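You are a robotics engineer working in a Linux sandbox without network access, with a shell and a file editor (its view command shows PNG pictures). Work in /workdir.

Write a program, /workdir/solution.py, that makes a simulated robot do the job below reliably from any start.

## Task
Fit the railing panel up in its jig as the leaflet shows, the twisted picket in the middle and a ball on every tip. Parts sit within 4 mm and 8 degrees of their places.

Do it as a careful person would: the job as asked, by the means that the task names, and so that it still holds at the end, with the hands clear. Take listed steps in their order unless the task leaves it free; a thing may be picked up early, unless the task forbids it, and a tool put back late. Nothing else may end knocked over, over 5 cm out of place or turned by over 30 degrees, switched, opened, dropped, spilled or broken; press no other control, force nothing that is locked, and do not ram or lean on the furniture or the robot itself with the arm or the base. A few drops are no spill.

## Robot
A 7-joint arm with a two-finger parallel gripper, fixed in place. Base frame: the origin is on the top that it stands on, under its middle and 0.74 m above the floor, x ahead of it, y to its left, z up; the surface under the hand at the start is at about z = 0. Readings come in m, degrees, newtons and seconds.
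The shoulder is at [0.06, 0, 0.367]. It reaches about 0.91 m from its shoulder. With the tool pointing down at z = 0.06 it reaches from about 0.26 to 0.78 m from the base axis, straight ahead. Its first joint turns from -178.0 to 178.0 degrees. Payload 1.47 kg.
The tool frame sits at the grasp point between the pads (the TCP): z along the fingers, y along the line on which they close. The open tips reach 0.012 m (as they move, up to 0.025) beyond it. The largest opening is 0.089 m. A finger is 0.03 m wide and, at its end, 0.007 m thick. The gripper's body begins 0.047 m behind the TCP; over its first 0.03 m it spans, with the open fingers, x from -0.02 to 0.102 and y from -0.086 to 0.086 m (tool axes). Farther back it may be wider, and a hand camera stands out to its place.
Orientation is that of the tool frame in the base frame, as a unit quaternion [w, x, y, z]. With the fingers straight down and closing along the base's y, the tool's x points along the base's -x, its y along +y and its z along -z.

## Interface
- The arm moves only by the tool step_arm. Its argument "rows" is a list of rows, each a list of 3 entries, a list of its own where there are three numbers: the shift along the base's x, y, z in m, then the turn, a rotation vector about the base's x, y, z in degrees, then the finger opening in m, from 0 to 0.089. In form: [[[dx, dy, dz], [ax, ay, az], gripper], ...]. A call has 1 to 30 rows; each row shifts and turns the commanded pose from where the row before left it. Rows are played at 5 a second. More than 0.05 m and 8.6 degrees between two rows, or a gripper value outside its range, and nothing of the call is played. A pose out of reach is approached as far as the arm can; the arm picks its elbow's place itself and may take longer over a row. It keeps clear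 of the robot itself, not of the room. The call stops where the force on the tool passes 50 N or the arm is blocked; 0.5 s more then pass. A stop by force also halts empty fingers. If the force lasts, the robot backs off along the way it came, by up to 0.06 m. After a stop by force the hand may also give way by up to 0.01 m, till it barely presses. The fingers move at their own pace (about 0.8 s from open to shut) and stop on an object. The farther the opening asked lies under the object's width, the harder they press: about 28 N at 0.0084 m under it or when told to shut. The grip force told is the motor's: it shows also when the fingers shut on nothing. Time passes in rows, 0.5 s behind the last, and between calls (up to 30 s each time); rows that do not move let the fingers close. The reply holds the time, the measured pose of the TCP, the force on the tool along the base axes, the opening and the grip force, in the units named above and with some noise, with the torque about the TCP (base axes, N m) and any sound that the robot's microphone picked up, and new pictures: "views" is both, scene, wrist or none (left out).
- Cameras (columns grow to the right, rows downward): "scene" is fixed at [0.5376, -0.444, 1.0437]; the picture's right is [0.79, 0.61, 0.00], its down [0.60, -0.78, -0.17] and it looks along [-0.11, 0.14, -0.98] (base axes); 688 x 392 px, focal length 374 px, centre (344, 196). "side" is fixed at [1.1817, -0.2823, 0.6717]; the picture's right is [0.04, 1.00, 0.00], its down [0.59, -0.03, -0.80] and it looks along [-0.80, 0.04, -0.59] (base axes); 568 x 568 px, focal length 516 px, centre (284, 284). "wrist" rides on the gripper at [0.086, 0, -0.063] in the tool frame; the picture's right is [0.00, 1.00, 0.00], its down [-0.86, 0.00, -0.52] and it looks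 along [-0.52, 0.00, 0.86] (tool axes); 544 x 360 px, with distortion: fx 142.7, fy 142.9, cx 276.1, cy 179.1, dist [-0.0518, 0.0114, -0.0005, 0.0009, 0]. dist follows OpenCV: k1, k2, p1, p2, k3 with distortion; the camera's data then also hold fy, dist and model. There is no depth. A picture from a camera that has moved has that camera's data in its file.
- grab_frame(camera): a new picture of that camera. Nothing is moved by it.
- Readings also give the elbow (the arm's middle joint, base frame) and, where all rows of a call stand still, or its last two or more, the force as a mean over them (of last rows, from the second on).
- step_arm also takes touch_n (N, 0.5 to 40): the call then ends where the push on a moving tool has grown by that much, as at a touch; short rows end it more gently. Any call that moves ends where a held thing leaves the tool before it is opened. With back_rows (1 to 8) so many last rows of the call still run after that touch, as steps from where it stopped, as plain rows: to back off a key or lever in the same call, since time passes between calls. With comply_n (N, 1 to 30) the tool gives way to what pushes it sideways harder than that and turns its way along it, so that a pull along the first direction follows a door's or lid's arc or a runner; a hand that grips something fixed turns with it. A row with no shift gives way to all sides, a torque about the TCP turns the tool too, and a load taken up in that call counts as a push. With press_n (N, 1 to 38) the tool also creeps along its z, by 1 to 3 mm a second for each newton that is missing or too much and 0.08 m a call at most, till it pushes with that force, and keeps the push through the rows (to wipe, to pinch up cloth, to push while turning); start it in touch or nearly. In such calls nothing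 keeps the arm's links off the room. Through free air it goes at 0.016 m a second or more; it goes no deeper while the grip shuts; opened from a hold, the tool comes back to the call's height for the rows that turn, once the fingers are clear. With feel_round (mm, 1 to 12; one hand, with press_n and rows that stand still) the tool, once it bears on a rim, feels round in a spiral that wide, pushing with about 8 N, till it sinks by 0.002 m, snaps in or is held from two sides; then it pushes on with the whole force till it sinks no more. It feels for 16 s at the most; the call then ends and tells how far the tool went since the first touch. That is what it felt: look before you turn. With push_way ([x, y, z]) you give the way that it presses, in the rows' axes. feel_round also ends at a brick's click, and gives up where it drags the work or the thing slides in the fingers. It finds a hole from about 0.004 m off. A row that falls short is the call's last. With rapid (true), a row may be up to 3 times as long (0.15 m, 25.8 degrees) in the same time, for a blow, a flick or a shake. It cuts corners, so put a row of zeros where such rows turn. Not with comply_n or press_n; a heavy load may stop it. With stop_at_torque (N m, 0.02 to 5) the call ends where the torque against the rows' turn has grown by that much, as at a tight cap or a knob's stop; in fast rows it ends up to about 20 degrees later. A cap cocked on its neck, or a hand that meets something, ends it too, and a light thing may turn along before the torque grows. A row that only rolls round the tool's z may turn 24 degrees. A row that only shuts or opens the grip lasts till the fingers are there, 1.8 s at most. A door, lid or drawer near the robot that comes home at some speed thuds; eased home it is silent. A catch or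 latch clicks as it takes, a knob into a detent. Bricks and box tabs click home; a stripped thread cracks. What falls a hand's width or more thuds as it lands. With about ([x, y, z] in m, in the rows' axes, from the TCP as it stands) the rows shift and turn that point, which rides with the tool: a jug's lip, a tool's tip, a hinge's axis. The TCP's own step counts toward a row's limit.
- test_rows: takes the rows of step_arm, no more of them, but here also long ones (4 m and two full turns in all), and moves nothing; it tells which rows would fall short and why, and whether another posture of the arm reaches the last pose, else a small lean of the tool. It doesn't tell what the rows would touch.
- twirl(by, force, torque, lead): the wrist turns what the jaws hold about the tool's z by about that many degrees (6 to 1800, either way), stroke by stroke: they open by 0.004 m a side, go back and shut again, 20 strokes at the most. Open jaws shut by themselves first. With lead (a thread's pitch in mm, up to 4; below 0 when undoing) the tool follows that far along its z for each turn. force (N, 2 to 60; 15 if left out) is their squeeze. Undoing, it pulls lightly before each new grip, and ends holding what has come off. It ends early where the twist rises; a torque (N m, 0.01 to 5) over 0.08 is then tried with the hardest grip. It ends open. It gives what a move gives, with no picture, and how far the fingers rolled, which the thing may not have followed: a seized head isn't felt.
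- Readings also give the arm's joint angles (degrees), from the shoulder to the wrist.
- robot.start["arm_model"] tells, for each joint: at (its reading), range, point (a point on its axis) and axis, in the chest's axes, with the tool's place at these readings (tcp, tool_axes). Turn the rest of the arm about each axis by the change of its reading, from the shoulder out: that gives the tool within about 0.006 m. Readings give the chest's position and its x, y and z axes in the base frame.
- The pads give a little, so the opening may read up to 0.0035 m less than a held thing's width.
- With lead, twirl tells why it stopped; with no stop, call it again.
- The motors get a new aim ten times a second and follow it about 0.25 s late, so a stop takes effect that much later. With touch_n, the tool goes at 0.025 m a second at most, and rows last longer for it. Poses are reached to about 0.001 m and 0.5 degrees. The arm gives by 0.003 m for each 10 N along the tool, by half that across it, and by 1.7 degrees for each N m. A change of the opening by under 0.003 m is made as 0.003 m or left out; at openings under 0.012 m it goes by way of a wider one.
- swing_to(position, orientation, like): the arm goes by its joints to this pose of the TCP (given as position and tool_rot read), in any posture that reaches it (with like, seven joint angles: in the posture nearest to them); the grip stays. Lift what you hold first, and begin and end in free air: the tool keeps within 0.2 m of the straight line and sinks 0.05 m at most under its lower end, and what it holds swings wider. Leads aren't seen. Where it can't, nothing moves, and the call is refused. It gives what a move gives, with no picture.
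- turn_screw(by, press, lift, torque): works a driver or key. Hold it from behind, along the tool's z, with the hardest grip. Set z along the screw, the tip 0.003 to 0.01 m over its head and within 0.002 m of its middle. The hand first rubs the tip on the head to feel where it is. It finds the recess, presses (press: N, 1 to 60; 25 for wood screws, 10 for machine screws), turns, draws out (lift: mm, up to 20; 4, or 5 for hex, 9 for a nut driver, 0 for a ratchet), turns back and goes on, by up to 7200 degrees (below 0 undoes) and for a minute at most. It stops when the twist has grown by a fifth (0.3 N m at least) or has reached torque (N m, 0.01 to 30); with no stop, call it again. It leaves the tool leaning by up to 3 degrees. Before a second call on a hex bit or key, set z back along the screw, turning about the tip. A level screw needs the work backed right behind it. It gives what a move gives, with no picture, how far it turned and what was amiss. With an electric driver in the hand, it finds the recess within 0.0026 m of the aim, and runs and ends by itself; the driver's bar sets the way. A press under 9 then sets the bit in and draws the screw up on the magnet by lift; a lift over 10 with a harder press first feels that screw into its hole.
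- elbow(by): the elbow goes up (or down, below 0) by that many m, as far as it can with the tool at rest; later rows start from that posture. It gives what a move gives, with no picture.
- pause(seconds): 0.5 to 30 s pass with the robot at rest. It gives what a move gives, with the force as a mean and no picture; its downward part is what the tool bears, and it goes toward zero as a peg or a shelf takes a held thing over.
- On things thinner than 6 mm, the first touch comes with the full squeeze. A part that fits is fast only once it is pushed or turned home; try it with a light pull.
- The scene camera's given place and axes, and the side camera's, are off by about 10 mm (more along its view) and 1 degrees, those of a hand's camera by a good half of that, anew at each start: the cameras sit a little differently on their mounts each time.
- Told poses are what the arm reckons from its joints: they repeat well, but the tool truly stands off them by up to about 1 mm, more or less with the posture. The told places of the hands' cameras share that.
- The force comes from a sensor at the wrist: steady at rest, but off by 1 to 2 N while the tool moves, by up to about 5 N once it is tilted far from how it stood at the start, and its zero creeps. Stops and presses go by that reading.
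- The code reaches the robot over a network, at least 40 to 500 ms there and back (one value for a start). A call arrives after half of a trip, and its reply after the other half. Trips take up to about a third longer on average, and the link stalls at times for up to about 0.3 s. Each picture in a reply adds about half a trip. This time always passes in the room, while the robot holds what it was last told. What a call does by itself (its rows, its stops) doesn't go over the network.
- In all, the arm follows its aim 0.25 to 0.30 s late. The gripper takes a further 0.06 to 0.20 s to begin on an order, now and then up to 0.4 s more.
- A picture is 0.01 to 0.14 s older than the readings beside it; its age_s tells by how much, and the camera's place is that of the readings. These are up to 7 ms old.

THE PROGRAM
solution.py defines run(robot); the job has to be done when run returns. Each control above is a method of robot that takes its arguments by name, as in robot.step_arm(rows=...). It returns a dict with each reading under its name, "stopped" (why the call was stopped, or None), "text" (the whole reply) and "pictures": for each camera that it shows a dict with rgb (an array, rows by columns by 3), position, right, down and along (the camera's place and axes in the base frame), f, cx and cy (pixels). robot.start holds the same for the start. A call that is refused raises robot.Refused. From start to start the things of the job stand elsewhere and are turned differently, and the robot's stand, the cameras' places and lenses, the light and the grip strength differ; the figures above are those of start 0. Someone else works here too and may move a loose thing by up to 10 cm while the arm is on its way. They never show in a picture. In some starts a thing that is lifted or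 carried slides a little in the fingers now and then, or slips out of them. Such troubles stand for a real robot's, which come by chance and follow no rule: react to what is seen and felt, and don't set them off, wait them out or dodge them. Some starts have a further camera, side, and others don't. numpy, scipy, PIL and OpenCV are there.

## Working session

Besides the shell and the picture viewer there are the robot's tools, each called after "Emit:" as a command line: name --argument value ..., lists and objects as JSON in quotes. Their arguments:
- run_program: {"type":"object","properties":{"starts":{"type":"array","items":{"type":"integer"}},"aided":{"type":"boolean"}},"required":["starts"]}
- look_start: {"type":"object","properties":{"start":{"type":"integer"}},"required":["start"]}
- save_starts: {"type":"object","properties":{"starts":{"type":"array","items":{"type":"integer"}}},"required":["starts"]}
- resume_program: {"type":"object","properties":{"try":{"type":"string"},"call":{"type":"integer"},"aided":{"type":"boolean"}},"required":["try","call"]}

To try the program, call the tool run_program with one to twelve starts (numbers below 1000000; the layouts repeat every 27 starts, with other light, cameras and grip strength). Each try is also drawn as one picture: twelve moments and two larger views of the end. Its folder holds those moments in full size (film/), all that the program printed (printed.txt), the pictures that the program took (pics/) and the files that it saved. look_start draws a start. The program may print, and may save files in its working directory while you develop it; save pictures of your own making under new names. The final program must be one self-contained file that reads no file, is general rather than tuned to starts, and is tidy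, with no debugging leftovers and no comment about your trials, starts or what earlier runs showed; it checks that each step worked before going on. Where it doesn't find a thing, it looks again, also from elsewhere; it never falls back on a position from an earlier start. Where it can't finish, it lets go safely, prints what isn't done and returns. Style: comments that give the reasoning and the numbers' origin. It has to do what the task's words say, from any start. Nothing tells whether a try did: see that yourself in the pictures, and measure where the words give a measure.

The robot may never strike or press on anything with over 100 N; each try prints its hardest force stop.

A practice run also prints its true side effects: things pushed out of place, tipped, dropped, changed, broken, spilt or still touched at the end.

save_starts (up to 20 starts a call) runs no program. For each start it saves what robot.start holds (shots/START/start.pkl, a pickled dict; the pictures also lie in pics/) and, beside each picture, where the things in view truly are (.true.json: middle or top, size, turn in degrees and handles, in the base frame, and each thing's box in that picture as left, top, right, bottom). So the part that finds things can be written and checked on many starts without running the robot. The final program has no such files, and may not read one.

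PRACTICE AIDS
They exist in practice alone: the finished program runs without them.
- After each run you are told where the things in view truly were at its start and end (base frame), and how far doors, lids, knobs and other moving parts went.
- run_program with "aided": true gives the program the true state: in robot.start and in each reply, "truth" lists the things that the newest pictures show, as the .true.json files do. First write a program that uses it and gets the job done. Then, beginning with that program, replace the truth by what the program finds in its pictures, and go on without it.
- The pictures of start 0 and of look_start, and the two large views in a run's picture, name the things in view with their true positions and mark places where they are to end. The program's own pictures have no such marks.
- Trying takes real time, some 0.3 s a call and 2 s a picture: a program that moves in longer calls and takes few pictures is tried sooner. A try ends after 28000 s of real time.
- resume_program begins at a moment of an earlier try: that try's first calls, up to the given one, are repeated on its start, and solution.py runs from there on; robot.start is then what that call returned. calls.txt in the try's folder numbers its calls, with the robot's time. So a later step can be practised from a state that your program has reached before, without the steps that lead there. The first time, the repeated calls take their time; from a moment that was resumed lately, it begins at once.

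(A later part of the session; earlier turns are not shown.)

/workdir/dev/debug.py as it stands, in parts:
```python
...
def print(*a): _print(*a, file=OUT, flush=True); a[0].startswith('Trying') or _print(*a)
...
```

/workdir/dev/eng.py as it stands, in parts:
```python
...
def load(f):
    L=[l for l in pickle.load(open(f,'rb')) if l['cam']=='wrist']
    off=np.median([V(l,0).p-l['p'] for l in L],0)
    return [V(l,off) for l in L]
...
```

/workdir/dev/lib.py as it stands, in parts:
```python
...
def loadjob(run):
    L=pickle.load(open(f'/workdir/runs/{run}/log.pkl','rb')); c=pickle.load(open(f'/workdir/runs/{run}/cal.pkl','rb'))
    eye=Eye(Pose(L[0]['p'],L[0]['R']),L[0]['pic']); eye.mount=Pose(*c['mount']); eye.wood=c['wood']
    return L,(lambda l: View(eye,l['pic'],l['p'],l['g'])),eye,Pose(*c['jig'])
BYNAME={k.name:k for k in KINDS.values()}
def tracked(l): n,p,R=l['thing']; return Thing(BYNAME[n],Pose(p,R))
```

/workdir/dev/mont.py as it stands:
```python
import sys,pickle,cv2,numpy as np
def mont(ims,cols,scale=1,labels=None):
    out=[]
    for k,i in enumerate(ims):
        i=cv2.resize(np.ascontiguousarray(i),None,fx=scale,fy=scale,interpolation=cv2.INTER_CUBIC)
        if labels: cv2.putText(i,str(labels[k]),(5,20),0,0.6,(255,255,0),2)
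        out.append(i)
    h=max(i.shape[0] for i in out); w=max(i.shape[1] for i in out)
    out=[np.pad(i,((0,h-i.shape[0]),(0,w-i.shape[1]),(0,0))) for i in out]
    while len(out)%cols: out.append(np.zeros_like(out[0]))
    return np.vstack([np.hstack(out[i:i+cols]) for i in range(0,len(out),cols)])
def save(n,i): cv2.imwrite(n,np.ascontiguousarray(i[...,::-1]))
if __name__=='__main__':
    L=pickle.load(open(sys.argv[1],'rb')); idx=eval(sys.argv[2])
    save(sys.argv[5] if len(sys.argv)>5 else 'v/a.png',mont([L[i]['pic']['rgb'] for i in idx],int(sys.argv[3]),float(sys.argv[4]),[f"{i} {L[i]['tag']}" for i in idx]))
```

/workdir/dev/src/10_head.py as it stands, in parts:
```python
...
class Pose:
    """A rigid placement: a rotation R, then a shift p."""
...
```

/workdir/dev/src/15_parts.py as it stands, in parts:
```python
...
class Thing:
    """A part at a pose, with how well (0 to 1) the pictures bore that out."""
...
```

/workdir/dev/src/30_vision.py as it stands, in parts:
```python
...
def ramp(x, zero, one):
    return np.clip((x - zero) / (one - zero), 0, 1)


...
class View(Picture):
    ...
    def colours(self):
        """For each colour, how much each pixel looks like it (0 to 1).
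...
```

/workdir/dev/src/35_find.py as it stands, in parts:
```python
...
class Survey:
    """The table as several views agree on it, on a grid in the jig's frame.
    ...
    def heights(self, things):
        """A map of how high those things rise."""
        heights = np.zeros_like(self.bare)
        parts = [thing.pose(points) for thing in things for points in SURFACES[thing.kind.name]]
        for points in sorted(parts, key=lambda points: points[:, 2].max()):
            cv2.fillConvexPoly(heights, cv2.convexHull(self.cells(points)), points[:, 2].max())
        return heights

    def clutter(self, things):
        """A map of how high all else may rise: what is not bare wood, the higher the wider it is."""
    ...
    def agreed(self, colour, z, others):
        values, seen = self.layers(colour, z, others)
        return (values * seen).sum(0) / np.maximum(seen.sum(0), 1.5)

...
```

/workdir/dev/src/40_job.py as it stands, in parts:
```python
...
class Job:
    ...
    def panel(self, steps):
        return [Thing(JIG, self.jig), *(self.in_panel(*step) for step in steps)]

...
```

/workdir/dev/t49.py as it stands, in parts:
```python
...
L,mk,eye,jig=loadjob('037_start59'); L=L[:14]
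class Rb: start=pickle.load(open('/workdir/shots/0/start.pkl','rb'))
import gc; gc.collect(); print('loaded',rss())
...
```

Emit:
run_program --starts '[162,171,172,186,163,166]'

```text
start 162: the program ran to its end; ended at 773 s after 414 calls; force stops 0; side effects: none; picture: runs/043_start162/film.png
truly, at the start (base frame, m): punched tube rail middle [0.418, -0.363, 0.01], turned -4.0 degrees; punched flat rail middle [0.392, -0.468, 0.013], turned -5.0 degrees; end post middle [0.17, -0.374, 0.098], turned 0.0 degrees; end post middle [0.17, -0.324, 0.098], turned 0.0 degrees; plain picket middle [0.17, -0.274, 0.094], turned 0.0 degrees; twisted picket middle [0.17, -0.224, 0.094], turned 0.0 degrees; plain picket middle [0.17, -0.174, 0.094], turned 0.0 degrees; cast picket shoe middle [0.666, -0.453, 0.012], turned -28.0 degrees; cast picket shoe middle [0.735, -0.341, 0.012], turned -26.0 degrees; large ball finial middle [0.668, -0.294, 0.026], turned 10.0 degrees; small ball finial middle [0.598, -0.151, 0.02], turned 35.0 degrees; small ball finial middle [0.684, -0.233, 0.02], turned 11.0 degrees; small ball finial middle [0.711, -0.182, 0.02], turned 14.0 degrees; large ball finial middle [0.605, -0.422, 0.026], turned 6.0 degrees
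truly, at the end (base frame, m): punched tube rail middle [0.43, -0.264, 0.018], turned 0.0 degrees; punched flat rail middle [0.43, -0.264, 0.172], turned 0.0 degrees; end post middle [0.3, -0.264, 0.098], turned 3.0 degrees; end post middle [0.56, -0.264, 0.098], turned 3.0 degrees; plain picket middle [0.495, -0.264, 0.098], turned 2.0 degrees; twisted picket middle [0.43, -0.264, 0.098], turned 3.0 degrees; plain picket middle [0.365, -0.264, 0.098], turned 2.0 degrees; cast picket shoe middle [0.365, -0.264, 0.04], turned -88.0 degrees; cast picket shoe middle [0.495, -0.264, 0.04], turned -88.0 degrees; large ball finial middle [0.3, -0.264, 0.202], turned -88.0 degrees; small ball finial middle [0.365, -0.264, 0.196], turned -88.0 degrees; small ball finial middle [0.43, -0.264, 0.196], turned -87.0 degrees; small ball finial middle [0.495, -0.264, 0.196], turned -88.0 degrees; large ball finial middle [0.56, -0.264, 0.202], turned -88.0 degrees
Trying again: the shoe is not where it was
The panel is fitted up.

start 171: the program ran to its end; ended at 848 s after 452 calls; force stops 0; side effects: none; picture: runs/043_start171/film.png
truly, at the start (base frame, m): punched tube rail middle [0.393, -0.36, 0.01], turned -2.0 degrees; punched flat rail middle [0.505, -0.462, 0.015], turned 10.0 degrees; end post middle [0.17, -0.374, 0.098], turned 0.0 degrees; end post middle [0.17, -0.324, 0.098], turned 0.0 degrees; plain picket middle [0.17, -0.274, 0.094], turned 0.0 degrees; twisted picket middle [0.17, -0.224, 0.094], turned 0.0 degrees; plain picket middle [0.17, -0.174, 0.094], turned 0.0 degrees; cast picket shoe middle [0.589, -0.344, 0.012], turned 2.0 degrees; cast picket shoe middle [0.741, -0.372, 0.012], turned -11.0 degrees;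 large ball finial middle [0.667, -0.302, 0.026], turned -14.0 degrees; small ball finial middle [0.632, -0.153, 0.02], turned 22.0 degrees; small ball finial middle [0.678, -0.222, 0.02], turned 27.0 degrees; small ball finial middle [0.702, -0.086, 0.02], turned -4.0 degrees; large ball finial middle [0.775, -0.3, 0.026], turned -12.0 degrees
truly, at the end (base frame, m): punched tube rail middle [0.43, -0.264, 0.018], turned 0.0 degrees; punched flat rail middle [0.43, -0.264, 0.172], turned 0.0 degrees; end post middle [0.3, -0.265, 0.098], turned 3.0 degrees; end post middle [0.56, -0.264, 0.098], turned 3.0 degrees; plain picket middle [0.495, -0.264, 0.098], turned 2.0 degrees; twisted picket middle [0.43, -0.264, 0.098], turned 2.0 degrees; plain picket middle [0.365, -0.264, 0.098], turned 3.0 degrees; cast picket shoe middle [0.495, -0.264, 0.04], turned -89.0 degrees; cast picket shoe middle [0.365, -0.264, 0.04], turned -87.0 degrees; large ball finial middle [0.56, -0.264, 0.202], turned -88.0 degrees; small ball finial middle [0.365, -0.264, 0.196], turned -88.0 degrees; small ball finial middle [0.495, -0.264, 0.196], turned -89.0 degrees; small ball finial middle [0.43, -0.264, 0.196], turned -88.0 degrees; large ball finial middle [0.3, -0.265, 0.202], turned -87.0 degrees
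The panel is fitted up.

start 172: the program ran to its end; ended at 787 s after 423 calls; force stops 0; side effects: none; picture: runs/043_start172/film.png
truly, at the start (base frame, m): punched tube rail middle [0.427, -0.347, 0.01], turned -4.0 degrees; punched flat rail middle [0.472, -0.422, 0.016], turned -4.0 degrees; end post middle [0.17, -0.374, 0.098], turned 0.0 degrees; end post middle [0.17, -0.324, 0.098], turned 0.0 degrees; plain picket middle [0.17, -0.274, 0.094], turned 0.0 degrees; twisted picket middle [0.17, -0.224, 0.094], turned 0.0 degrees; plain picket middle [0.17, -0.174, 0.094], turned 0.0 degrees; cast picket shoe middle [0.673, -0.384, 0.012], turned 0.0 degrees; cast picket shoe middle [0.742, -0.401, 0.012], turned -34.0 degrees; large ball finial middle [0.678, -0.294, 0.026], turned 1.0 degrees; small ball finial middle [0.655, -0.213, 0.02], turned 0.0 degrees; small ball finial middle [0.752, -0.178, 0.02], turned -19.0 degrees; small ball finial middle [0.679, -0.137, 0.02], turned 0.0 degrees; large ball finial middle [0.761, -0.315, 0.026], turned -19.0 degrees; leaflet middle [0.421, -0.033, 0.133], turned 13.0 degrees
truly, at the end (base frame, m): punched tube rail middle [0.43, -0.264, 0.018], turned 0.0 degrees; punched flat rail middle [0.43, -0.265, 0.172], turned 0.0 degrees; end post middle [0.3, -0.265, 0.098], turned 2.0 degrees; end post middle [0.56, -0.264, 0.098], turned 3.0 degrees; plain picket middle [0.495, -0.264, 0.098], turned 2.0 degrees; twisted picket middle [0.43, -0.265, 0.098], turned 2.0 degrees; plain picket middle [0.365, -0.264, 0.098], turned 2.0 degrees; cast picket shoe middle [0.364, -0.264, 0.04], turned -88.0 degrees; cast picket shoe middle [0.494, -0.265, 0.04], turned -88.0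 degrees; large ball finial middle [0.56, -0.265, 0.202], turned -87.0 degrees; small ball finial middle [0.365, -0.265, 0.196], turned -88.0 degrees; small ball finial middle [0.495, -0.264, 0.196], turned -89.0 degrees; small ball finial middle [0.43, -0.265, 0.196], turned -88.0 degrees; large ball finial middle [0.3, -0.265, 0.202], turned -87.0 degrees; leaflet middle [0.421, -0.033, 0.133], turned 13.0 degrees
The panel is fitted up.

start 186: the program ran to its end; ended at 897 s after 421 calls; force stops 0; side effects: none; picture: runs/043_start186/film.png
truly, at the start (base frame, m): punched tube rail middle [0.344, 0.428, 0.01], turned 91.0 degrees; punched flat rail middle [0.453, 0.395, 0.016], turned 95.0 degrees; end post middle [0.374, 0.17, 0.098], turned 90.0 degrees; end post middle [0.324, 0.17, 0.098], turned 90.0 degrees; plain picket middle [0.274, 0.17, 0.094], turned 90.0 degrees; twisted picket middle [0.224, 0.17, 0.094], turned 90.0 degrees; plain picket middle [0.174, 0.17, 0.094], turned 90.0 degrees; cast picket shoe middle [0.428, 0.673, 0.012], turned 66.0 degrees; cast picket shoe middle [0.277, 0.742, 0.012], turned 63.0 degrees; large ball finial middle [0.416, 0.585, 0.026], turned 102.0 degrees; small ball finial middle [0.186, 0.557, 0.02], turned 118.0 degrees; small ball finial middle [0.188, 0.604, 0.02], turned 110.0 degrees; small ball finial middle [0.182, 0.714, 0.02], turned 91.0 degrees; large ball finial middle [0.32, 0.675, 0.026], turned 59.0 degrees; leaflet middle [-0.054, 0.506, 0.133], turned 86.0 degrees
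truly, at the end (base frame, m): punched tube rail middle [0.264, 0.43, 0.018], turned 90.0 degrees; punched flat rail middle [0.264, 0.43, 0.172], turned 90.0 degrees; end post middle [0.264, 0.3, 0.098], turned 93.0 degrees; end post middle [0.264, 0.56, 0.098], turned 93.0 degrees; plain picket middle [0.264, 0.495, 0.098], turned 92.0 degrees; twisted picket middle [0.264, 0.43, 0.098], turned 93.0 degrees; plain picket middle [0.264, 0.365, 0.098], turned -178.0 degrees; cast picket shoe middle [0.264, 0.365, 0.04], turned 1.0 degrees; cast picket shoe middle [0.264, 0.495, 0.04], turned 1.0 degrees; large ball finial middle [0.264, 0.56, 0.202], turned 2.0 degrees; small ball finial middle [0.264, 0.366, 0.196], turned 2.0 degrees; small ball finial middle [0.264, 0.431, 0.196], turned 3.0 degrees; small ball finial middle [0.264, 0.495, 0.196], turned 2.0 degrees; large ball finial middle [0.264, 0.3, 0.202], turned 2.0 degrees; leaflet middle [-0.054, 0.506, 0.133], turned 86.0 degrees
The panel is fitted up.

start 163: the program ran to its end; ended at 886 s after 428 calls; force stops 0; side effects: none; picture: runs/043_start163/film.png
truly, at the start (base frame, m): punched tube rail middle [0.413, -0.355, 0.01], turned -6.0 degrees; punched flat rail middle [0.429, -0.447, 0.016], turned 2.0 degrees; end post middle [0.17, -0.374, 0.098], turned 0.0 degrees; end post middle [0.17, -0.324, 0.098], turned 0.0 degrees; plain picket middle [0.17, -0.274, 0.094], turned 0.0 degrees; twisted picket middle [0.17, -0.224, 0.094], turned 0.0 degrees; plain picket middle [0.17, -0.174, 0.094], turned 0.0 degrees; cast picket shoe middle [0.607, -0.374, 0.012], turned -21.0 degrees; cast picket shoe middle [0.725, -0.396, 0.012], turned -39.0 degrees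; large ball finial middle [0.666, -0.296, 0.026], turned 1.0 degrees; small ball finial middle [0.572, -0.169, 0.02], turned 23.0 degrees; small ball finial middle [0.779, -0.263, 0.02], turned 13.0 degrees; small ball finial middle [0.736, -0.178, 0.02], turned 20.0 degrees; large ball finial middle [0.718, -0.292, 0.026], turned 1.0 degrees
truly, at the end (base frame, m): punched tube rail middle [0.43, -0.264, 0.018], turned 0.0 degrees; punched flat rail middle [0.43, -0.264, 0.172], turned 0.0 degrees; end post middle [0.3, -0.264, 0.098], turned 3.0 degrees; end post middle [0.56, -0.264, 0.098], turned 3.0 degrees; plain picket middle [0.495, -0.264, 0.098], turned 2.0 degrees; twisted picket middle [0.43, -0.264, 0.098], turned 2.0 degrees; plain picket middle [0.365, -0.264, 0.098], turned 2.0 degrees; cast picket shoe middle [0.364, -0.264, 0.04], turned -88.0 degrees; cast picket shoe middle [0.495, -0.264, 0.04], turned -90.0 degrees; large ball finial middle [0.3, -0.265, 0.202], turned -87.0 degrees; small ball finial middle [0.365, -0.265, 0.196], turned -89.0 degrees; small ball finial middle [0.43, -0.265, 0.196], turned -88.0 degrees; small ball finial middle [0.495, -0.265, 0.196], turned -88.0 degrees; large ball finial middle [0.56, -0.265, 0.202], turned -88.0 degrees; leaflet middle [0.49, 0.003, 0.133], turned -6.0 degrees
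The panel is fitted up.

start 166: the program ran to its end; ended at 853 s after 415 calls; force stops 0; side effects: none; picture: runs/043_start166/film.png
truly, at the start (base frame, m): punched tube rail middle [0.452, -0.367, 0.01], turned 3.0 degrees; punched flat rail middle [0.465, -0.454, 0.016], turned -4.0 degrees; end post middle [0.17, -0.374, 0.098], turned 0.0 degrees; end post middle [0.17, -0.324, 0.098], turned 0.0 degrees; plain picket middle [0.17, -0.274, 0.094], turned 0.0 degrees; twisted picket middle [0.17, -0.224, 0.094], turned 0.0 degrees; plain picket middle [0.17, -0.174, 0.094], turned 0.0 degrees; cast picket shoe middle [0.678, -0.385, 0.012], turned 32.0 degrees; cast picket shoe middle [0.657, -0.447, 0.012], turned 0.0 degrees; large ball finial middle [0.649, -0.294, 0.026], turned 7.0 degrees; small ball finial middle [0.706, -0.317, 0.02], turned -27.0 degrees; small ball finial middle [0.773, -0.239, 0.02], turned -12.0 degrees; small ball finial middle [0.672, -0.19, 0.02], turned -24.0 degrees; large ball finial middle [0.772, -0.179, 0.026], turned 1.0 degrees
truly, at the end (base frame, m): punched tube rail middle [0.43, -0.264, 0.018], turned 0.0 degrees; punched flat rail middle [0.43, -0.264, 0.172], turned 0.0 degrees; end post middle [0.3, -0.265, 0.098], turned 3.0 degrees; end post middle [0.56, -0.264, 0.098], turned 3.0 degrees; plain picket middle [0.495, -0.264, 0.098], turned 2.0 degrees; twisted picket middle [0.43, -0.264, 0.098], turned 0.0 degrees; plain picket middle [0.365, -0.264, 0.098], turned 3.0 degrees; cast picket shoe middle [0.495, -0.264, 0.04], turned -90.0 degrees; cast picket shoe middle [0.365, -0.264, 0.04], turned -88.0 degrees; large ball finial middle [0.3, -0.265, 0.202], turned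 -86.0 degrees; small ball finial middle [0.43, -0.264, 0.196], turned -92.0 degrees; small ball finial middle [0.495, -0.265, 0.196], turned -89.0 degrees; small ball finial middle [0.365, -0.265, 0.196], turned -88.0 degrees; large ball finial middle [0.56, -0.264, 0.202], turned -88.0 degrees; leaflet middle [0.437, 0.001, 0.133], turned -19.0 degrees
The panel is fitted up.
```

View /workdir/runs/043_start172/film.png

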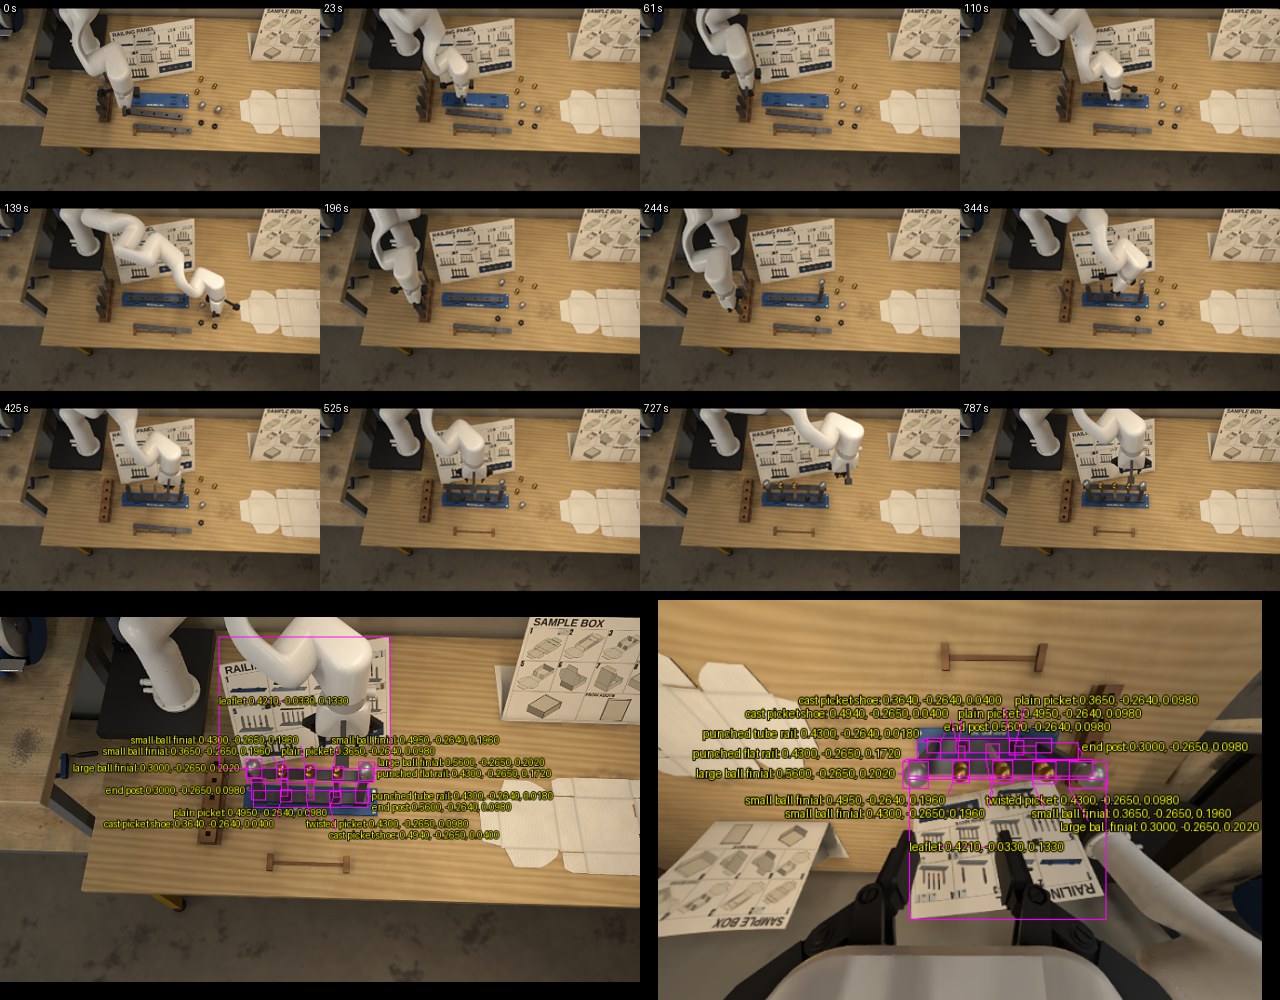

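```bash
cd /workdir; ls v | head -40; ls dev | tr '\n' ' '
```

```text
a.png
b.png
m0.png
m1.png
ba1.pkl ba1.py ba2.pkl ba2.py base.py col.py collect.py debug.py e1.py e2.py e3.py e4.py e5.py ed.py eng.py exp1.py exp2.py f1.py f2.py final_043.py fk.py gfit.py lay.py lib.py mk.sh mont.py o.png opt.py post.py res.py s.sh show.sh src src_029 t1.py t10.py t11.py t12.py t13.py t14.py t15.py t16.py t17.py t18.py t19.py t2.py t20.py t21.py t22.py t23.py t24.py t25.py t26.py t27.py t28.py t29.py t3.py t30.py t31.py t32.py t33.py t34.py t35.py t36.py t37.py t38.py t39.py t4.py t40.py t41.py t42.py t43.py t44.py t45.py t46.py t47.py t48.py t49.py t5.py t50.py t51.py t52.py t53.py t54.py t6.py t7.py t8.py t9.py vis0.py 
```

Emit:
run_program --starts '[165,167,168,176,181,185]'

```text
start 165: the program ran to its end; ended at 1720 s after 882 calls; force stops 0; side effects: none; picture: runs/044_start165/film.png
truly, at the start (base frame, m): punched tube rail middle [0.386, -0.377, 0.01], turned -3.0 degrees; punched flat rail middle [0.346, -0.471, 0.011], turned -4.0 degrees; end post middle [0.17, -0.374, 0.098], turned 0.0 degrees; end post middle [0.17, -0.324, 0.098], turned 0.0 degrees; plain picket middle [0.17, -0.274, 0.094], turned 0.0 degrees; twisted picket middle [0.17, -0.224, 0.094], turned 0.0 degrees; plain picket middle [0.17, -0.174, 0.094], turned 0.0 degrees; cast picket shoe middle [0.572, -0.409, 0.012], turned 3.0 degrees; cast picket shoe middle [0.631, -0.461, 0.012], turned 8.0 degrees; large ball finial middle [0.674, -0.305, 0.026], turned 9.0 degrees; small ball finial middle [0.563, -0.114, 0.02], turned -14.0 degrees; small ball finial middle [0.752, -0.193, 0.02], turned 7.0 degrees; small ball finial middle [0.616, -0.169,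 0.02], turned -17.0 degrees; large ball finial middle [0.747, -0.302, 0.026], turned 0.0 degrees
truly, at the end (base frame, m): punched tube rail middle [0.43, -0.264, 0.018], turned 0.0 degrees; punched flat rail middle [0.43, -0.264, 0.172], turned 0.0 degrees; end post middle [0.3, -0.264, 0.098], turned 2.0 degrees; end post middle [0.56, -0.264, 0.098], turned 2.0 degrees; plain picket middle [0.495, -0.264, 0.098], turned 3.0 degrees; twisted picket middle [0.43, -0.264, 0.098], turned 2.0 degrees; plain picket middle [0.365, -0.264, 0.098], turned 2.0 degrees; cast picket shoe middle [0.495, -0.264, 0.04], turned -89.0 degrees; cast picket shoe middle [0.365, -0.264, 0.04], turned -179.0 degrees; large ball finial middle [0.3, -0.265, 0.202], turned -88.0 degrees; small ball finial middle [0.365, -0.264, 0.196], turned -88.0 degrees; small ball finial middle [0.495, -0.265, 0.196], turned -88.0 degrees; small ball finial middle [0.43, -0.264, 0.196], turned -88.0 degrees; large ball finial middle [0.56, -0.265, 0.202], turned -88.0 degrees
Trying again: the held thing left the tool; the commanded pose is now the measured one
Trying again: the shoe rests otherwise than it seemed
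Trying again: the fingers met something beside the shoe
Trying again: the fingers met something beside the flat rail
Trying again: the fingers met something beside the flat rail
Trying again: stopped in row 4: the held thing left the tool; the commanded pose is now the measured one
Trying again: stopped in row 7: the held thing left the tool; the commanded pose is now the measured one
Trying again: the fingers met something beside the large ball
The panel is fitted up.

start 167: the program ran to its end; ended at 1028 s after 556 calls; force stops 0; side effects: none; picture: runs/044_start167/film.png
truly, at the start (base frame, m): punched tube rail middle [0.41, -0.357, 0.01], turned -1.0 degrees; punched flat rail middle [0.39, -0.48, 0.004], turned 2.0 degrees; end post middle [0.17, -0.374, 0.098], turned 0.0 degrees; end post middle [0.17, -0.324, 0.098], turned 0.0 degrees; plain picket middle [0.17, -0.274, 0.094], turned 0.0 degrees; twisted picket middle [0.17, -0.224, 0.094], turned 0.0 degrees; plain picket middle [0.17, -0.174, 0.094], turned 0.0 degrees; cast picket shoe middle [0.662, -0.37, 0.012], turned -13.0 degrees; cast picket shoe middle [0.786, -0.294, 0.012], turned -26.0 degrees; large ball finial middle [0.606, -0.371, 0.026], turned -1.0 degrees; small ball finial middle [0.668, -0.116, 0.02], turned -1.0 degrees; small ball finial middle [0.677, -0.301, 0.02], turned -2.0 degrees; small ball finial middle [0.625, -0.062, 0.02], turned -5.0 degrees; large ball finial middle [0.655, -0.423, 0.026], turned 1.0 degrees
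truly, at the end (base frame, m): punched tube rail middle [0.43, -0.264, 0.018], turned 0.0 degrees; punched flat rail middle [0.43, -0.264, 0.172], turned 0.0 degrees; end post middle [0.56, -0.264, 0.098], turned 3.0 degrees; end post middle [0.3, -0.264, 0.098], turned 92.0 degrees; plain picket middle [0.495, -0.264, 0.098], turned 2.0 degrees; twisted picket middle [0.43, -0.264, 0.098], turned 2.0 degrees; plain picket middle [0.365, -0.264, 0.098], turned 2.0 degrees; cast picket shoe middle [0.365, -0.264, 0.04], turned -179.0 degrees; cast picket shoe middle [0.495, -0.264, 0.04], turned -89.0 degrees; large ball finial middle [0.3, -0.264, 0.202], turned -88.0 degrees; small ball finial middle [0.43, -0.264, 0.196], turned -88.0 degrees; small ball finial middle [0.495, -0.264, 0.196], turned 2.0 degrees; small ball finial middle [0.365, -0.264, 0.196], turned -88.0 degrees; large ball finial middle [0.56, -0.264, 0.202], turned -88.0 degrees; leaflet middle [0.435, 0.088, 0.133], turned 7.0 degrees
Trying again: stopped in row 4: the held thing left the tool; the commanded pose is now the measured one
Trying again: stopped in row 2: the held thing left the tool; the commanded pose is now the measured one
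Trying again: stopped in row 4: the held thing left the tool; the commanded pose is now the measured one
The panel is fitted up.

start 168: the program ran to its end; ended at 843 s after 428 calls; force stops 0; side effects: none; picture: runs/044_start168/film.png
truly, at the start (base frame, m): punched tube rail middle [0.406, -0.363, 0.01], turned -9.0 degrees; punched flat rail middle [0.305, -0.431, 0.015], turned 0.0 degrees; end post middle [0.17, -0.374, 0.098], turned 0.0 degrees; end post middle [0.17, -0.324, 0.098], turned 0.0 degrees; plain picket middle [0.17, -0.274, 0.094], turned 0.0 degrees; twisted picket middle [0.17, -0.224, 0.094], turned 0.0 degrees; plain picket middle [0.17, -0.174, 0.094], turned 0.0 degrees; cast picket shoe middle [0.682, -0.427, 0.012], turned -31.0 degrees; cast picket shoe middle [0.736, -0.406, 0.012], turned -16.0 degrees; large ball finial middle [0.664, -0.323, 0.026], turned -5.0 degrees; small ball finial middle [0.602, -0.187, 0.02], turned -2.0 degrees; small ball finial middle [0.767, -0.244, 0.02], turned -2.0 degrees; small ball finial middle [0.582, -0.118, 0.02], turned 33.0 degrees; large ball finial middle [0.725, -0.319, 0.026], turned -3.0 degrees
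truly, at the end (base frame, m): punched tube rail middle [0.429, -0.264, 0.018], turned 0.0 degrees; punched flat rail middle [0.43, -0.264, 0.172], turned 0.0 degrees; end post middle [0.3, -0.264, 0.098], turned 3.0 degrees; end post middle [0.56, -0.264, 0.098], turned 3.0 degrees; plain picket middle [0.365, -0.264, 0.098], turned 2.0 degrees; twisted picket middle [0.43, -0.264, 0.098], turned 2.0 degrees; plain picket middle [0.495, -0.264, 0.098], turned 3.0 degrees; cast picket shoe middle [0.365, -0.264, 0.04], turned -89.0 degrees; cast picket shoe middle [0.494, -0.264, 0.04], turned -88.0 degrees; large ball finial middle [0.3, -0.264, 0.202], turned -88.0 degrees; small ball finial middle [0.43, -0.264, 0.196], turned -88.0 degrees; small ball finial middle [0.495, -0.264, 0.196], turned -88.0 degrees; small ball finial middle [0.365, -0.265, 0.196], turned -88.0 degrees; large ball finial middle [0.56, -0.264, 0.202], turned -88.0 degrees; leaflet middle [0.561, 0.069, 0.133], turned 7.0 degrees
Trying again: the plain picket is not where it was
The panel is fitted up.

start 176: the program ran to its end; ended at 1942 s after 1125 calls; force stops 0; side effects: none; picture: runs/044_start176/film.png
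truly, at the start (base frame, m): punched tube rail middle [0.466, -0.395, 0.01], turned -6.0 degrees; punched flat rail middle [0.342, -0.471, 0.011], turned -4.0 degrees; end post middle [0.17, -0.374, 0.098], turned 0.0 degrees; end post middle [0.17, -0.324, 0.098], turned 0.0 degrees; plain picket middle [0.17, -0.274, 0.094], turned 0.0 degrees; twisted picket middle [0.17, -0.224, 0.094], turned 0.0 degrees; plain picket middle [0.17, -0.174, 0.094], turned 0.0 degrees; cast picket shoe middle [0.667, -0.395, 0.012], turned -30.0 degrees; cast picket shoe middle [0.799, -0.272, 0.012], turned 5.0 degrees; large ball finial middle [0.651, -0.302, 0.026], turned 6.0 degrees; small ball finial middle [0.561, -0.114, 0.02], turned 13.0 degrees; small ball finial middle [0.63, -0.128, 0.02], turned 7.0 degrees; small ball finial middle [0.726, -0.206, 0.02], turned -31.0 degrees; large ball finial middle [0.735, -0.294, 0.026], turned -25.0 degrees
truly, at the end (base frame, m): punched tube rail middle [0.43, -0.264, 0.018], turned 0.0 degrees; punched flat rail middle [0.29, -0.425, 0.01], turned -150.0 degrees; end post middle [0.3, -0.264, 0.098], turned 0.0 degrees; end post middle [0.559, -0.265, 0.098], turned 0.0 degrees; plain picket middle [0.494, -0.264, 0.098], turned 1.0 degrees; twisted picket middle [0.429, -0.264, 0.098], turned 0.0 degrees; plain picket middle [0.364, -0.264, 0.098], turned 2.0 degrees; cast picket shoe middle [0.365, -0.264, 0.04], turned -89.0 degrees; cast picket shoe middle [0.494, -0.265, 0.04], turned -89.0 degrees; large ball finial middle [0.531, -0.164, 0.026], turned 31.0 degrees; small ball finial middle [0.561, -0.114, 0.02], turned 13.0 degrees; small ball finial middle [0.63, -0.128, 0.02], turned 7.0 degrees; small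 ball finial middle [0.726, -0.206, 0.02], turned -31.0 degrees; large ball finial middle [0.735, -0.294, 0.026], turned -25.0 degrees
Trying again: the fingers met something beside the flat rail
Trying again: the fingers met something beside the flat rail
Trying again: the fingers met something beside the flat rail
Trying again: the fingers met something beside the flat rail
Trying again: there is no room to set the flat rail down
Not fitted: flat rail, large ball, large ball, small ball, small ball, small ball

start 181: the program ran to its end; ended at 1046 s after 488 calls; force stops 0; side effects: none; picture: runs/044_start181/film.png
truly, at the start (base frame, m): punched tube rail middle [0.401, -0.362, 0.01], turned -2.0 degrees; punched flat rail middle [0.392, -0.451, 0.016], turned 10.0 degrees; end post middle [0.17, -0.374, 0.098], turned 0.0 degrees; end post middle [0.17, -0.324, 0.098], turned 0.0 degrees; plain picket middle [0.17, -0.274, 0.094], turned 0.0 degrees; twisted picket middle [0.17, -0.224, 0.094], turned 0.0 degrees; plain picket middle [0.17, -0.174, 0.094], turned 0.0 degrees; cast picket shoe middle [0.683, -0.239, 0.012], turned 36.0 degrees; cast picket shoe middle [0.659, -0.405, 0.012], turned -18.0 degrees; large ball finial middle [0.668, -0.31, 0.026], turned -20.0 degrees; small ball finial middle [0.592, -0.155, 0.02], turned 36.0 degrees; small ball finial middle [0.601, -0.368, 0.02], turned -37.0 degrees; small ball finial middle [0.735, -0.182, 0.02], turned -36.0 degrees; large ball finial middle [0.777, -0.293, 0.026], turned -8.0 degrees
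truly, at the end (base frame, m): punched tube rail middle [0.43, -0.264, 0.018], turned 0.0 degrees; punched flat rail middle [0.43, -0.264, 0.172], turned 0.0 degrees; end post middle [0.3, -0.264, 0.098], turned 3.0 degrees; end post middle [0.56, -0.264, 0.098], turned 3.0 degrees; plain picket middle [0.495, -0.264, 0.098], turned 3.0 degrees; twisted picket middle [0.43, -0.264, 0.098], turned 2.0 degrees; plain picket middle [0.365, -0.264, 0.098], turned 2.0 degrees; cast picket shoe middle [0.495, -0.264, 0.04], turned -89.0 degrees; cast picket shoe middle [0.365, -0.264, 0.04], turned -90.0 degrees; large ball finial middle [0.56, -0.264, 0.202], turned -88.0 degrees; small ball finial middle [0.365, -0.265, 0.196], turned -88.0 degrees; small ball finial middle [0.43, -0.264, 0.196], turned -89.0 degrees; small ball finial middle [0.495, -0.264, 0.196], turned 2.0 degrees; large ball finial middle [0.3, -0.265, 0.202], turned -87.0 degrees; leaflet middle [0.426, 0.053, 0.133], turned 0.0 degrees
Trying again: the held thing left the tool; the commanded pose is now the measured one
The panel is fitted up.

start 185: the program ran to its end; ended at 1024 s after 463 calls; force stops 0; side effects: none; picture: runs/044_start185/film.png
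truly, at the start (base frame, m): punched tube rail middle [0.466, -0.34, 0.01], turned 2.0 degrees; punched flat rail middle [0.518, -0.423, 0.016], turned 2.0 degrees; end post middle [0.17, -0.374, 0.098], turned 0.0 degrees; end post middle [0.17, -0.324, 0.098], turned 0.0 degrees; plain picket middle [0.17, -0.274, 0.094], turned 0.0 degrees; twisted picket middle [0.17, -0.224, 0.094], turned 0.0 degrees; plain picket middle [0.17, -0.174, 0.094], turned 0.0 degrees; cast picket shoe middle [0.655, -0.365, 0.012], turned -1.0 degrees; cast picket shoe middle [0.771, -0.364, 0.012], turned 12.0 degrees; large ball finial middle [0.671, -0.311, 0.026], turned -15.0 degrees; small ball finial middle [0.636, -0.201, 0.02], turned -28.0 degrees; small ball finial middle [0.723, -0.224, 0.02], turned 25.0 degrees; small ball finial middle [0.829, -0.211, 0.012], turned 61.0 degrees; large ball finial middle [0.78, -0.294, 0.026], turned -22.0 degrees
truly, at the end (base frame, m): punched tube rail middle [0.43, -0.264, 0.018], turned 0.0 degrees; punched flat rail middle [0.43, -0.264, 0.172], turned 0.0 degrees; end post middle [0.3, -0.264, 0.098], turned 3.0 degrees; end post middle [0.56, -0.264, 0.098], turned 3.0 degrees; plain picket middle [0.495, -0.264, 0.098], turned 2.0 degrees; twisted picket middle [0.43, -0.264, 0.098], turned 3.0 degrees; plain picket middle [0.365, -0.264, 0.098], turned 3.0 degrees; cast picket shoe middle [0.365, -0.264, 0.04], turned 2.0 degrees; cast picket shoe middle [0.495, -0.264, 0.04], turned -89.0 degrees; large ball finial middle [0.56, -0.265, 0.202], turned -88.0 degrees; small ball finial middle [0.43, -0.265, 0.196], turned -88.0 degrees; small ball finial middle [0.495, -0.265, 0.196], turned -88.0 degrees; small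 ball finial middle [0.365, -0.265, 0.196], turned 2.0 degrees; large ball finial middle [0.3, -0.265, 0.202], turned -89.0 degrees
The panel is fitted up.
```

View /workdir/runs/044_start176/film.png

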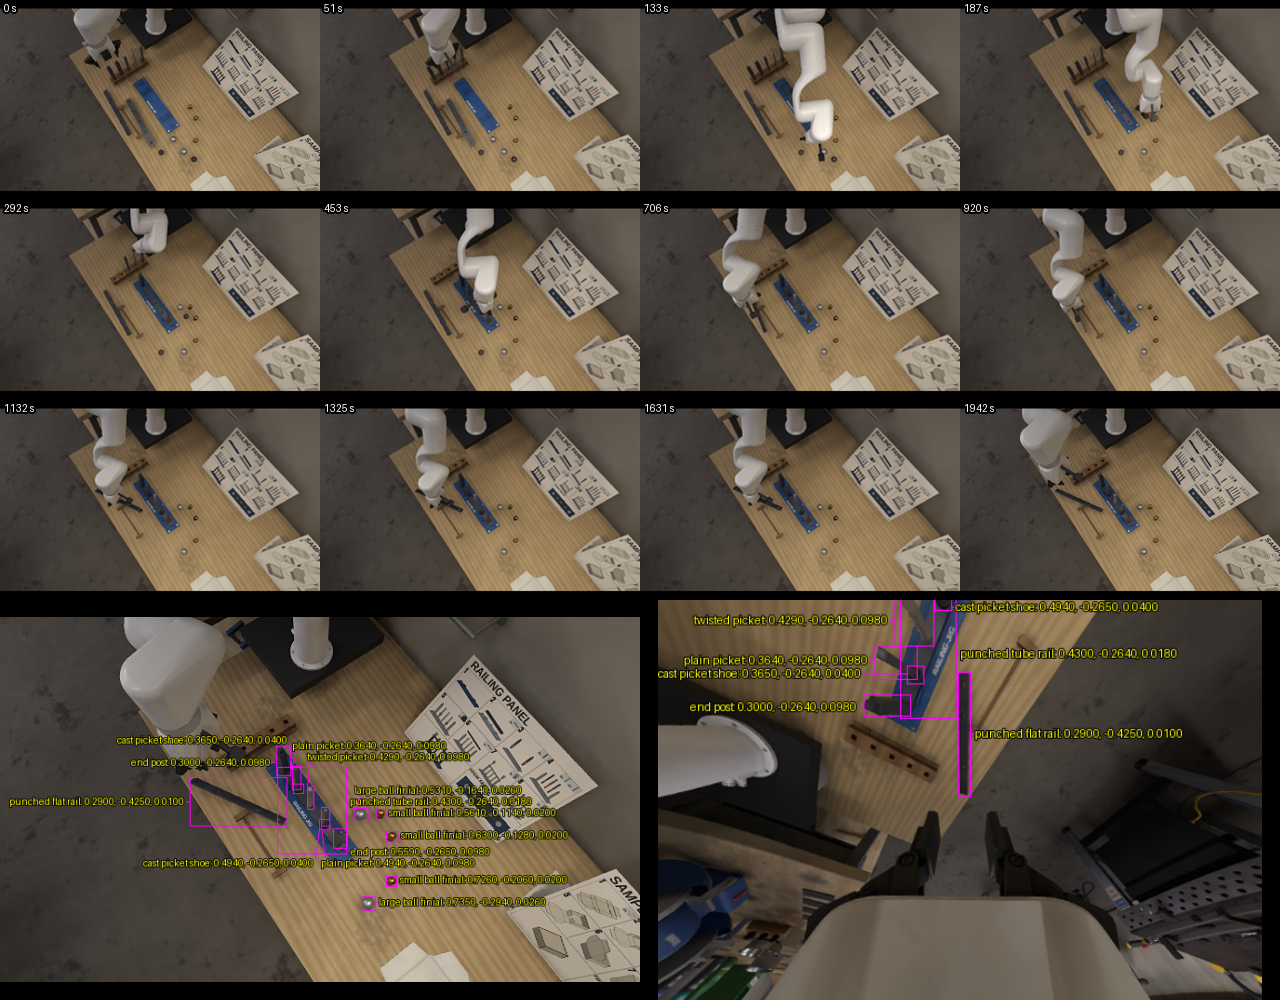

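```bash
cd /workdir/runs/044_start176; ls; ls pics | wc -l; ls pics | sed -n '100,130p' | tr '\n' ' '; sed -n '300,306p' calls.txt; cat pics/$(ls pics | grep json | sed -n 100p)
```

```text
calls.txt
film
film.png
pics
printed.txt
solution.py
520
1114_wrist.png 1115_wrist.json 1115_wrist.png 1117_wrist.json 1117_wrist.png 1129_wrist.json 1129_wrist.png 1130_wrist.json 1130_wrist.png 1132_wrist.json 1132_wrist.png 1144_wrist.json 1144_wrist.png 1145_wrist.json 1145_wrist.png 1147_wrist.json 1147_wrist.png 1159_wrist.json 1159_wrist.png 1160_wrist.json 1160_wrist.png 1165_wrist.json 1165_wrist.png 116_wrist.json 116_wrist.png 1177_wrist.json 1177_wrist.png 1178_wrist.json 1178_wrist.png 117_wrist.json 117_wrist.png 300 604.9 s step_arm
301 606.5 s swing_to
302 608.1 s swing_to
303 609.2 s step_arm
304 612.8 s swing_to
305 613.9 s step_arm
306 615.7 s swing_to
{"position": [0.4265, -0.4748, 0.2051], "right": [-0.0691, -0.9977, 0.0007], "down": [-0.8557, 0.0596, 0.5141], "along": [-0.5129, 0.0349, -0.8578], "f": 142.7, "cx": 276.1, "cy": 179.1, "fy": 142.9, "dist": [-0.0518, 0.0114, -0.0005, 0.0009, 0], "model": "radial", "age_s": 0.094}
```

```bash
cd /workdir/runs/044_start176; python3 - <<'E'
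import glob,json,cv2,numpy as np
fs=sorted(glob.glob('pics/*_wrist.png'),key=lambda f:int(f[5:].split('_')[0]))
ims=[]
for f in fs:
    j=json.load(open(f[:-4]+'.json')); n=int(f[5:].split('_')[0]); p=j['position']
    if p[1]<-0.37 and p[0]<.48 and p[2]<0.25 and n>300:
        im=cv2.imread(f)[:300,100:450].copy(); cv2.putText(im,'%d %d %d %d'%(n,*(1000*np.array(p))),(3,15),0,.5,(0,255,255),1); ims.append(im)
print(len(ims)); ims=ims[:24]; ims+=[0*ims[0]]*(-len(ims)%6)
cv2.imwrite('/tmp/a.png',cv2.resize(np.vstack([np.hstack(ims[i:i+6]) for i in range(0,len(ims),6)]),None,fx=.85,fy=.85,interpolation=cv2.INTER_AREA))
E
```

```text
147
```

View /tmp/a.png

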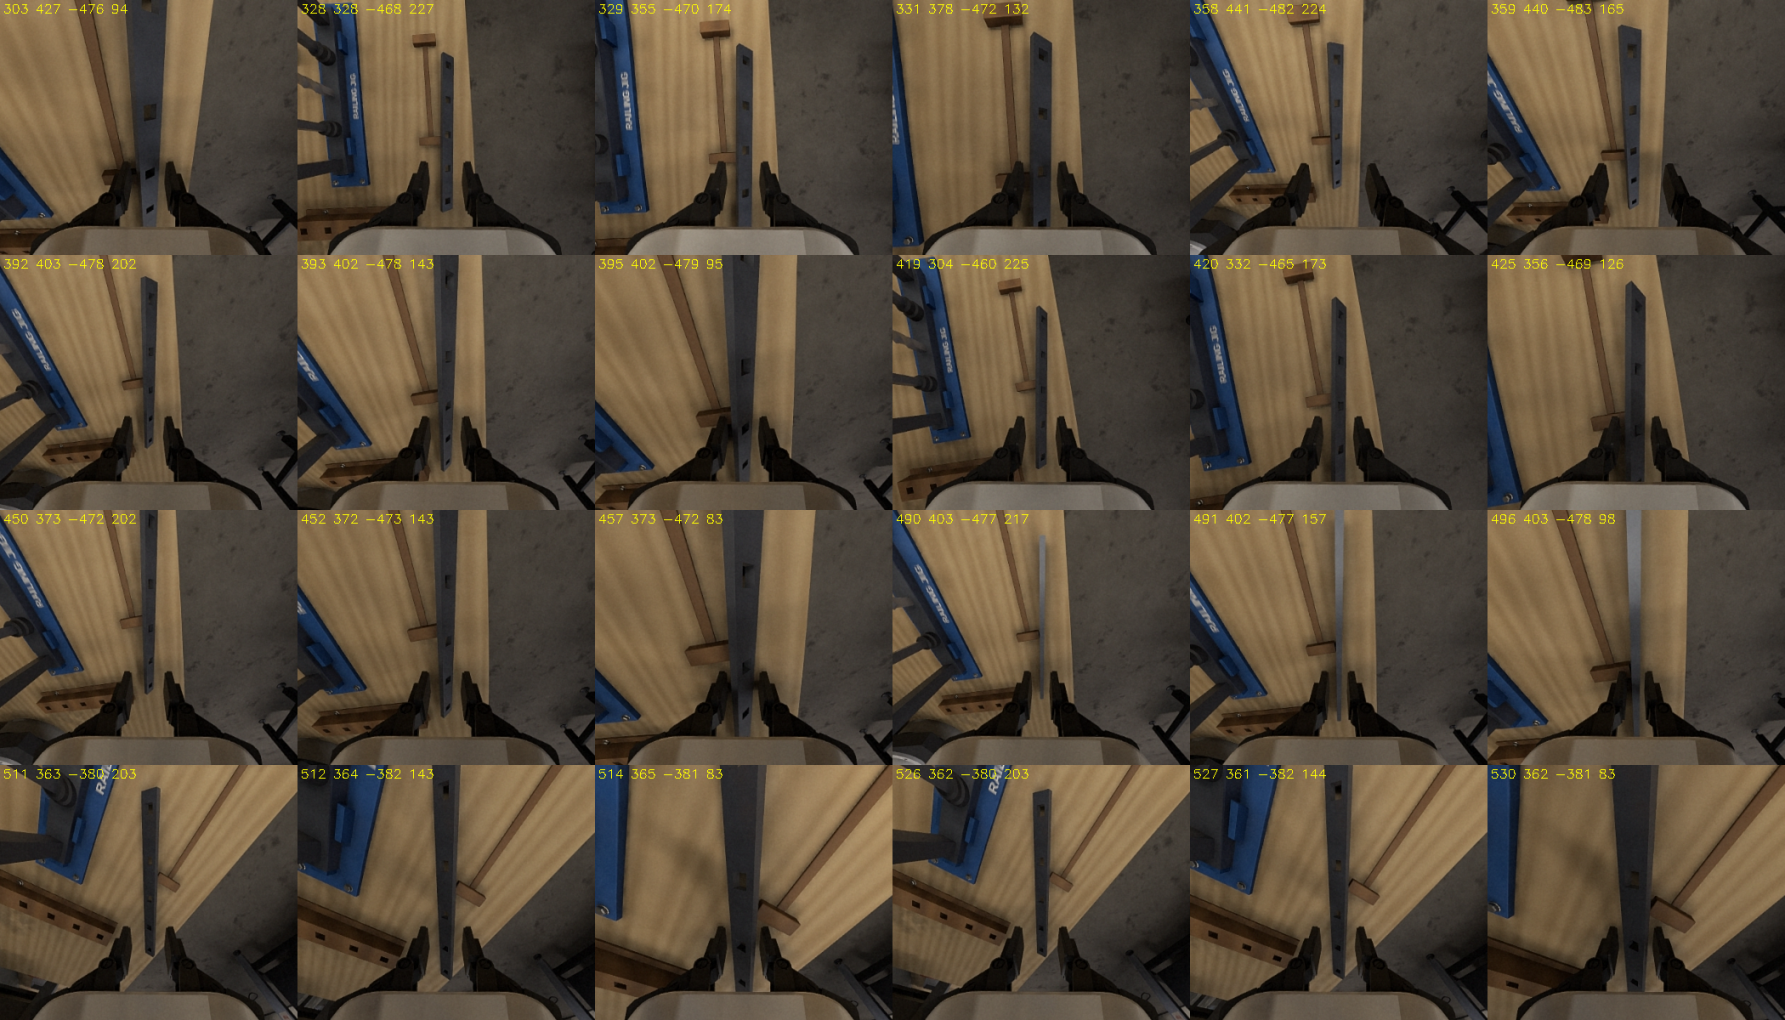

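```bash
cd /workdir/dev; cat > t55.py <<'E'
# clutter and brown layer: t55 run:first ...
from lib import *
class Rb:
    start=pickle.load(open('/workdir/shots/0/start.pkl','rb'))
rows=[]
for a in sys.argv[1:]:
    run,first=a.split(':'); first=int(first); L,mk,eye,jig=loadjob(run)
    J=Job(Rb); J.eye=eye; J.jig=jig; J.fitted={(BYNAME[n],h) for n,h in L[first]['fitted']}
    J.loose=[Thing(BYNAME[n],Pose(p,R)) for n,p,R in L[first+8]['loose']]
    if 'thing' in L[first+8] and all(np.linalg.norm(t.middle-tracked(L[first+8]).middle)>.005 for t in J.loose): J.loose.append(tracked(L[first+8]))
    views=[mk(l) for l in L[first:first+8]]; S=Survey(views,jig); things=J.panel(J.fitted)+J.loose
    for v in views:
        q=v.rgb/eye.wood; hue=np.log((q[...,2]+.03)/(q[...,0]+.03)); gr=np.log((q[...,1]+.03)/(q[...,0]+.03))
        v.colours.setdefault('brown',ramp(gr,-.035,-.06).astype(np.float32))
    c=S.clutter(things); h=S.heights(things); b=S.agreed('brown',0.01,things)
    g=lambda x:np.dstack([np.clip(x,0,1)*255]*3).astype(np.uint8)
    A=g(S.bare); B=g(np.sqrt(c/.05)); B[h>0]=(200,80,0); C=g(b); C[(h>0)&(b<.5)]=(120,40,0)
    im=np.hstack([x[20:290,40:440][::-1] for x in (A,B,C)]).copy(); cv2.putText(im,a,(3,15),0,.5,(0,255,255),1); rows.append(im)
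cv2.imwrite('/tmp/a.png',cv2.resize(np.vstack(rows),None,fx=1.3,fy=1.3))
E
export OMP_NUM_THREADS=1; python3 t55.py 042_start149:6 042_start149:97 042_start138:59 042_start151:82
```

```text
(no output)
```

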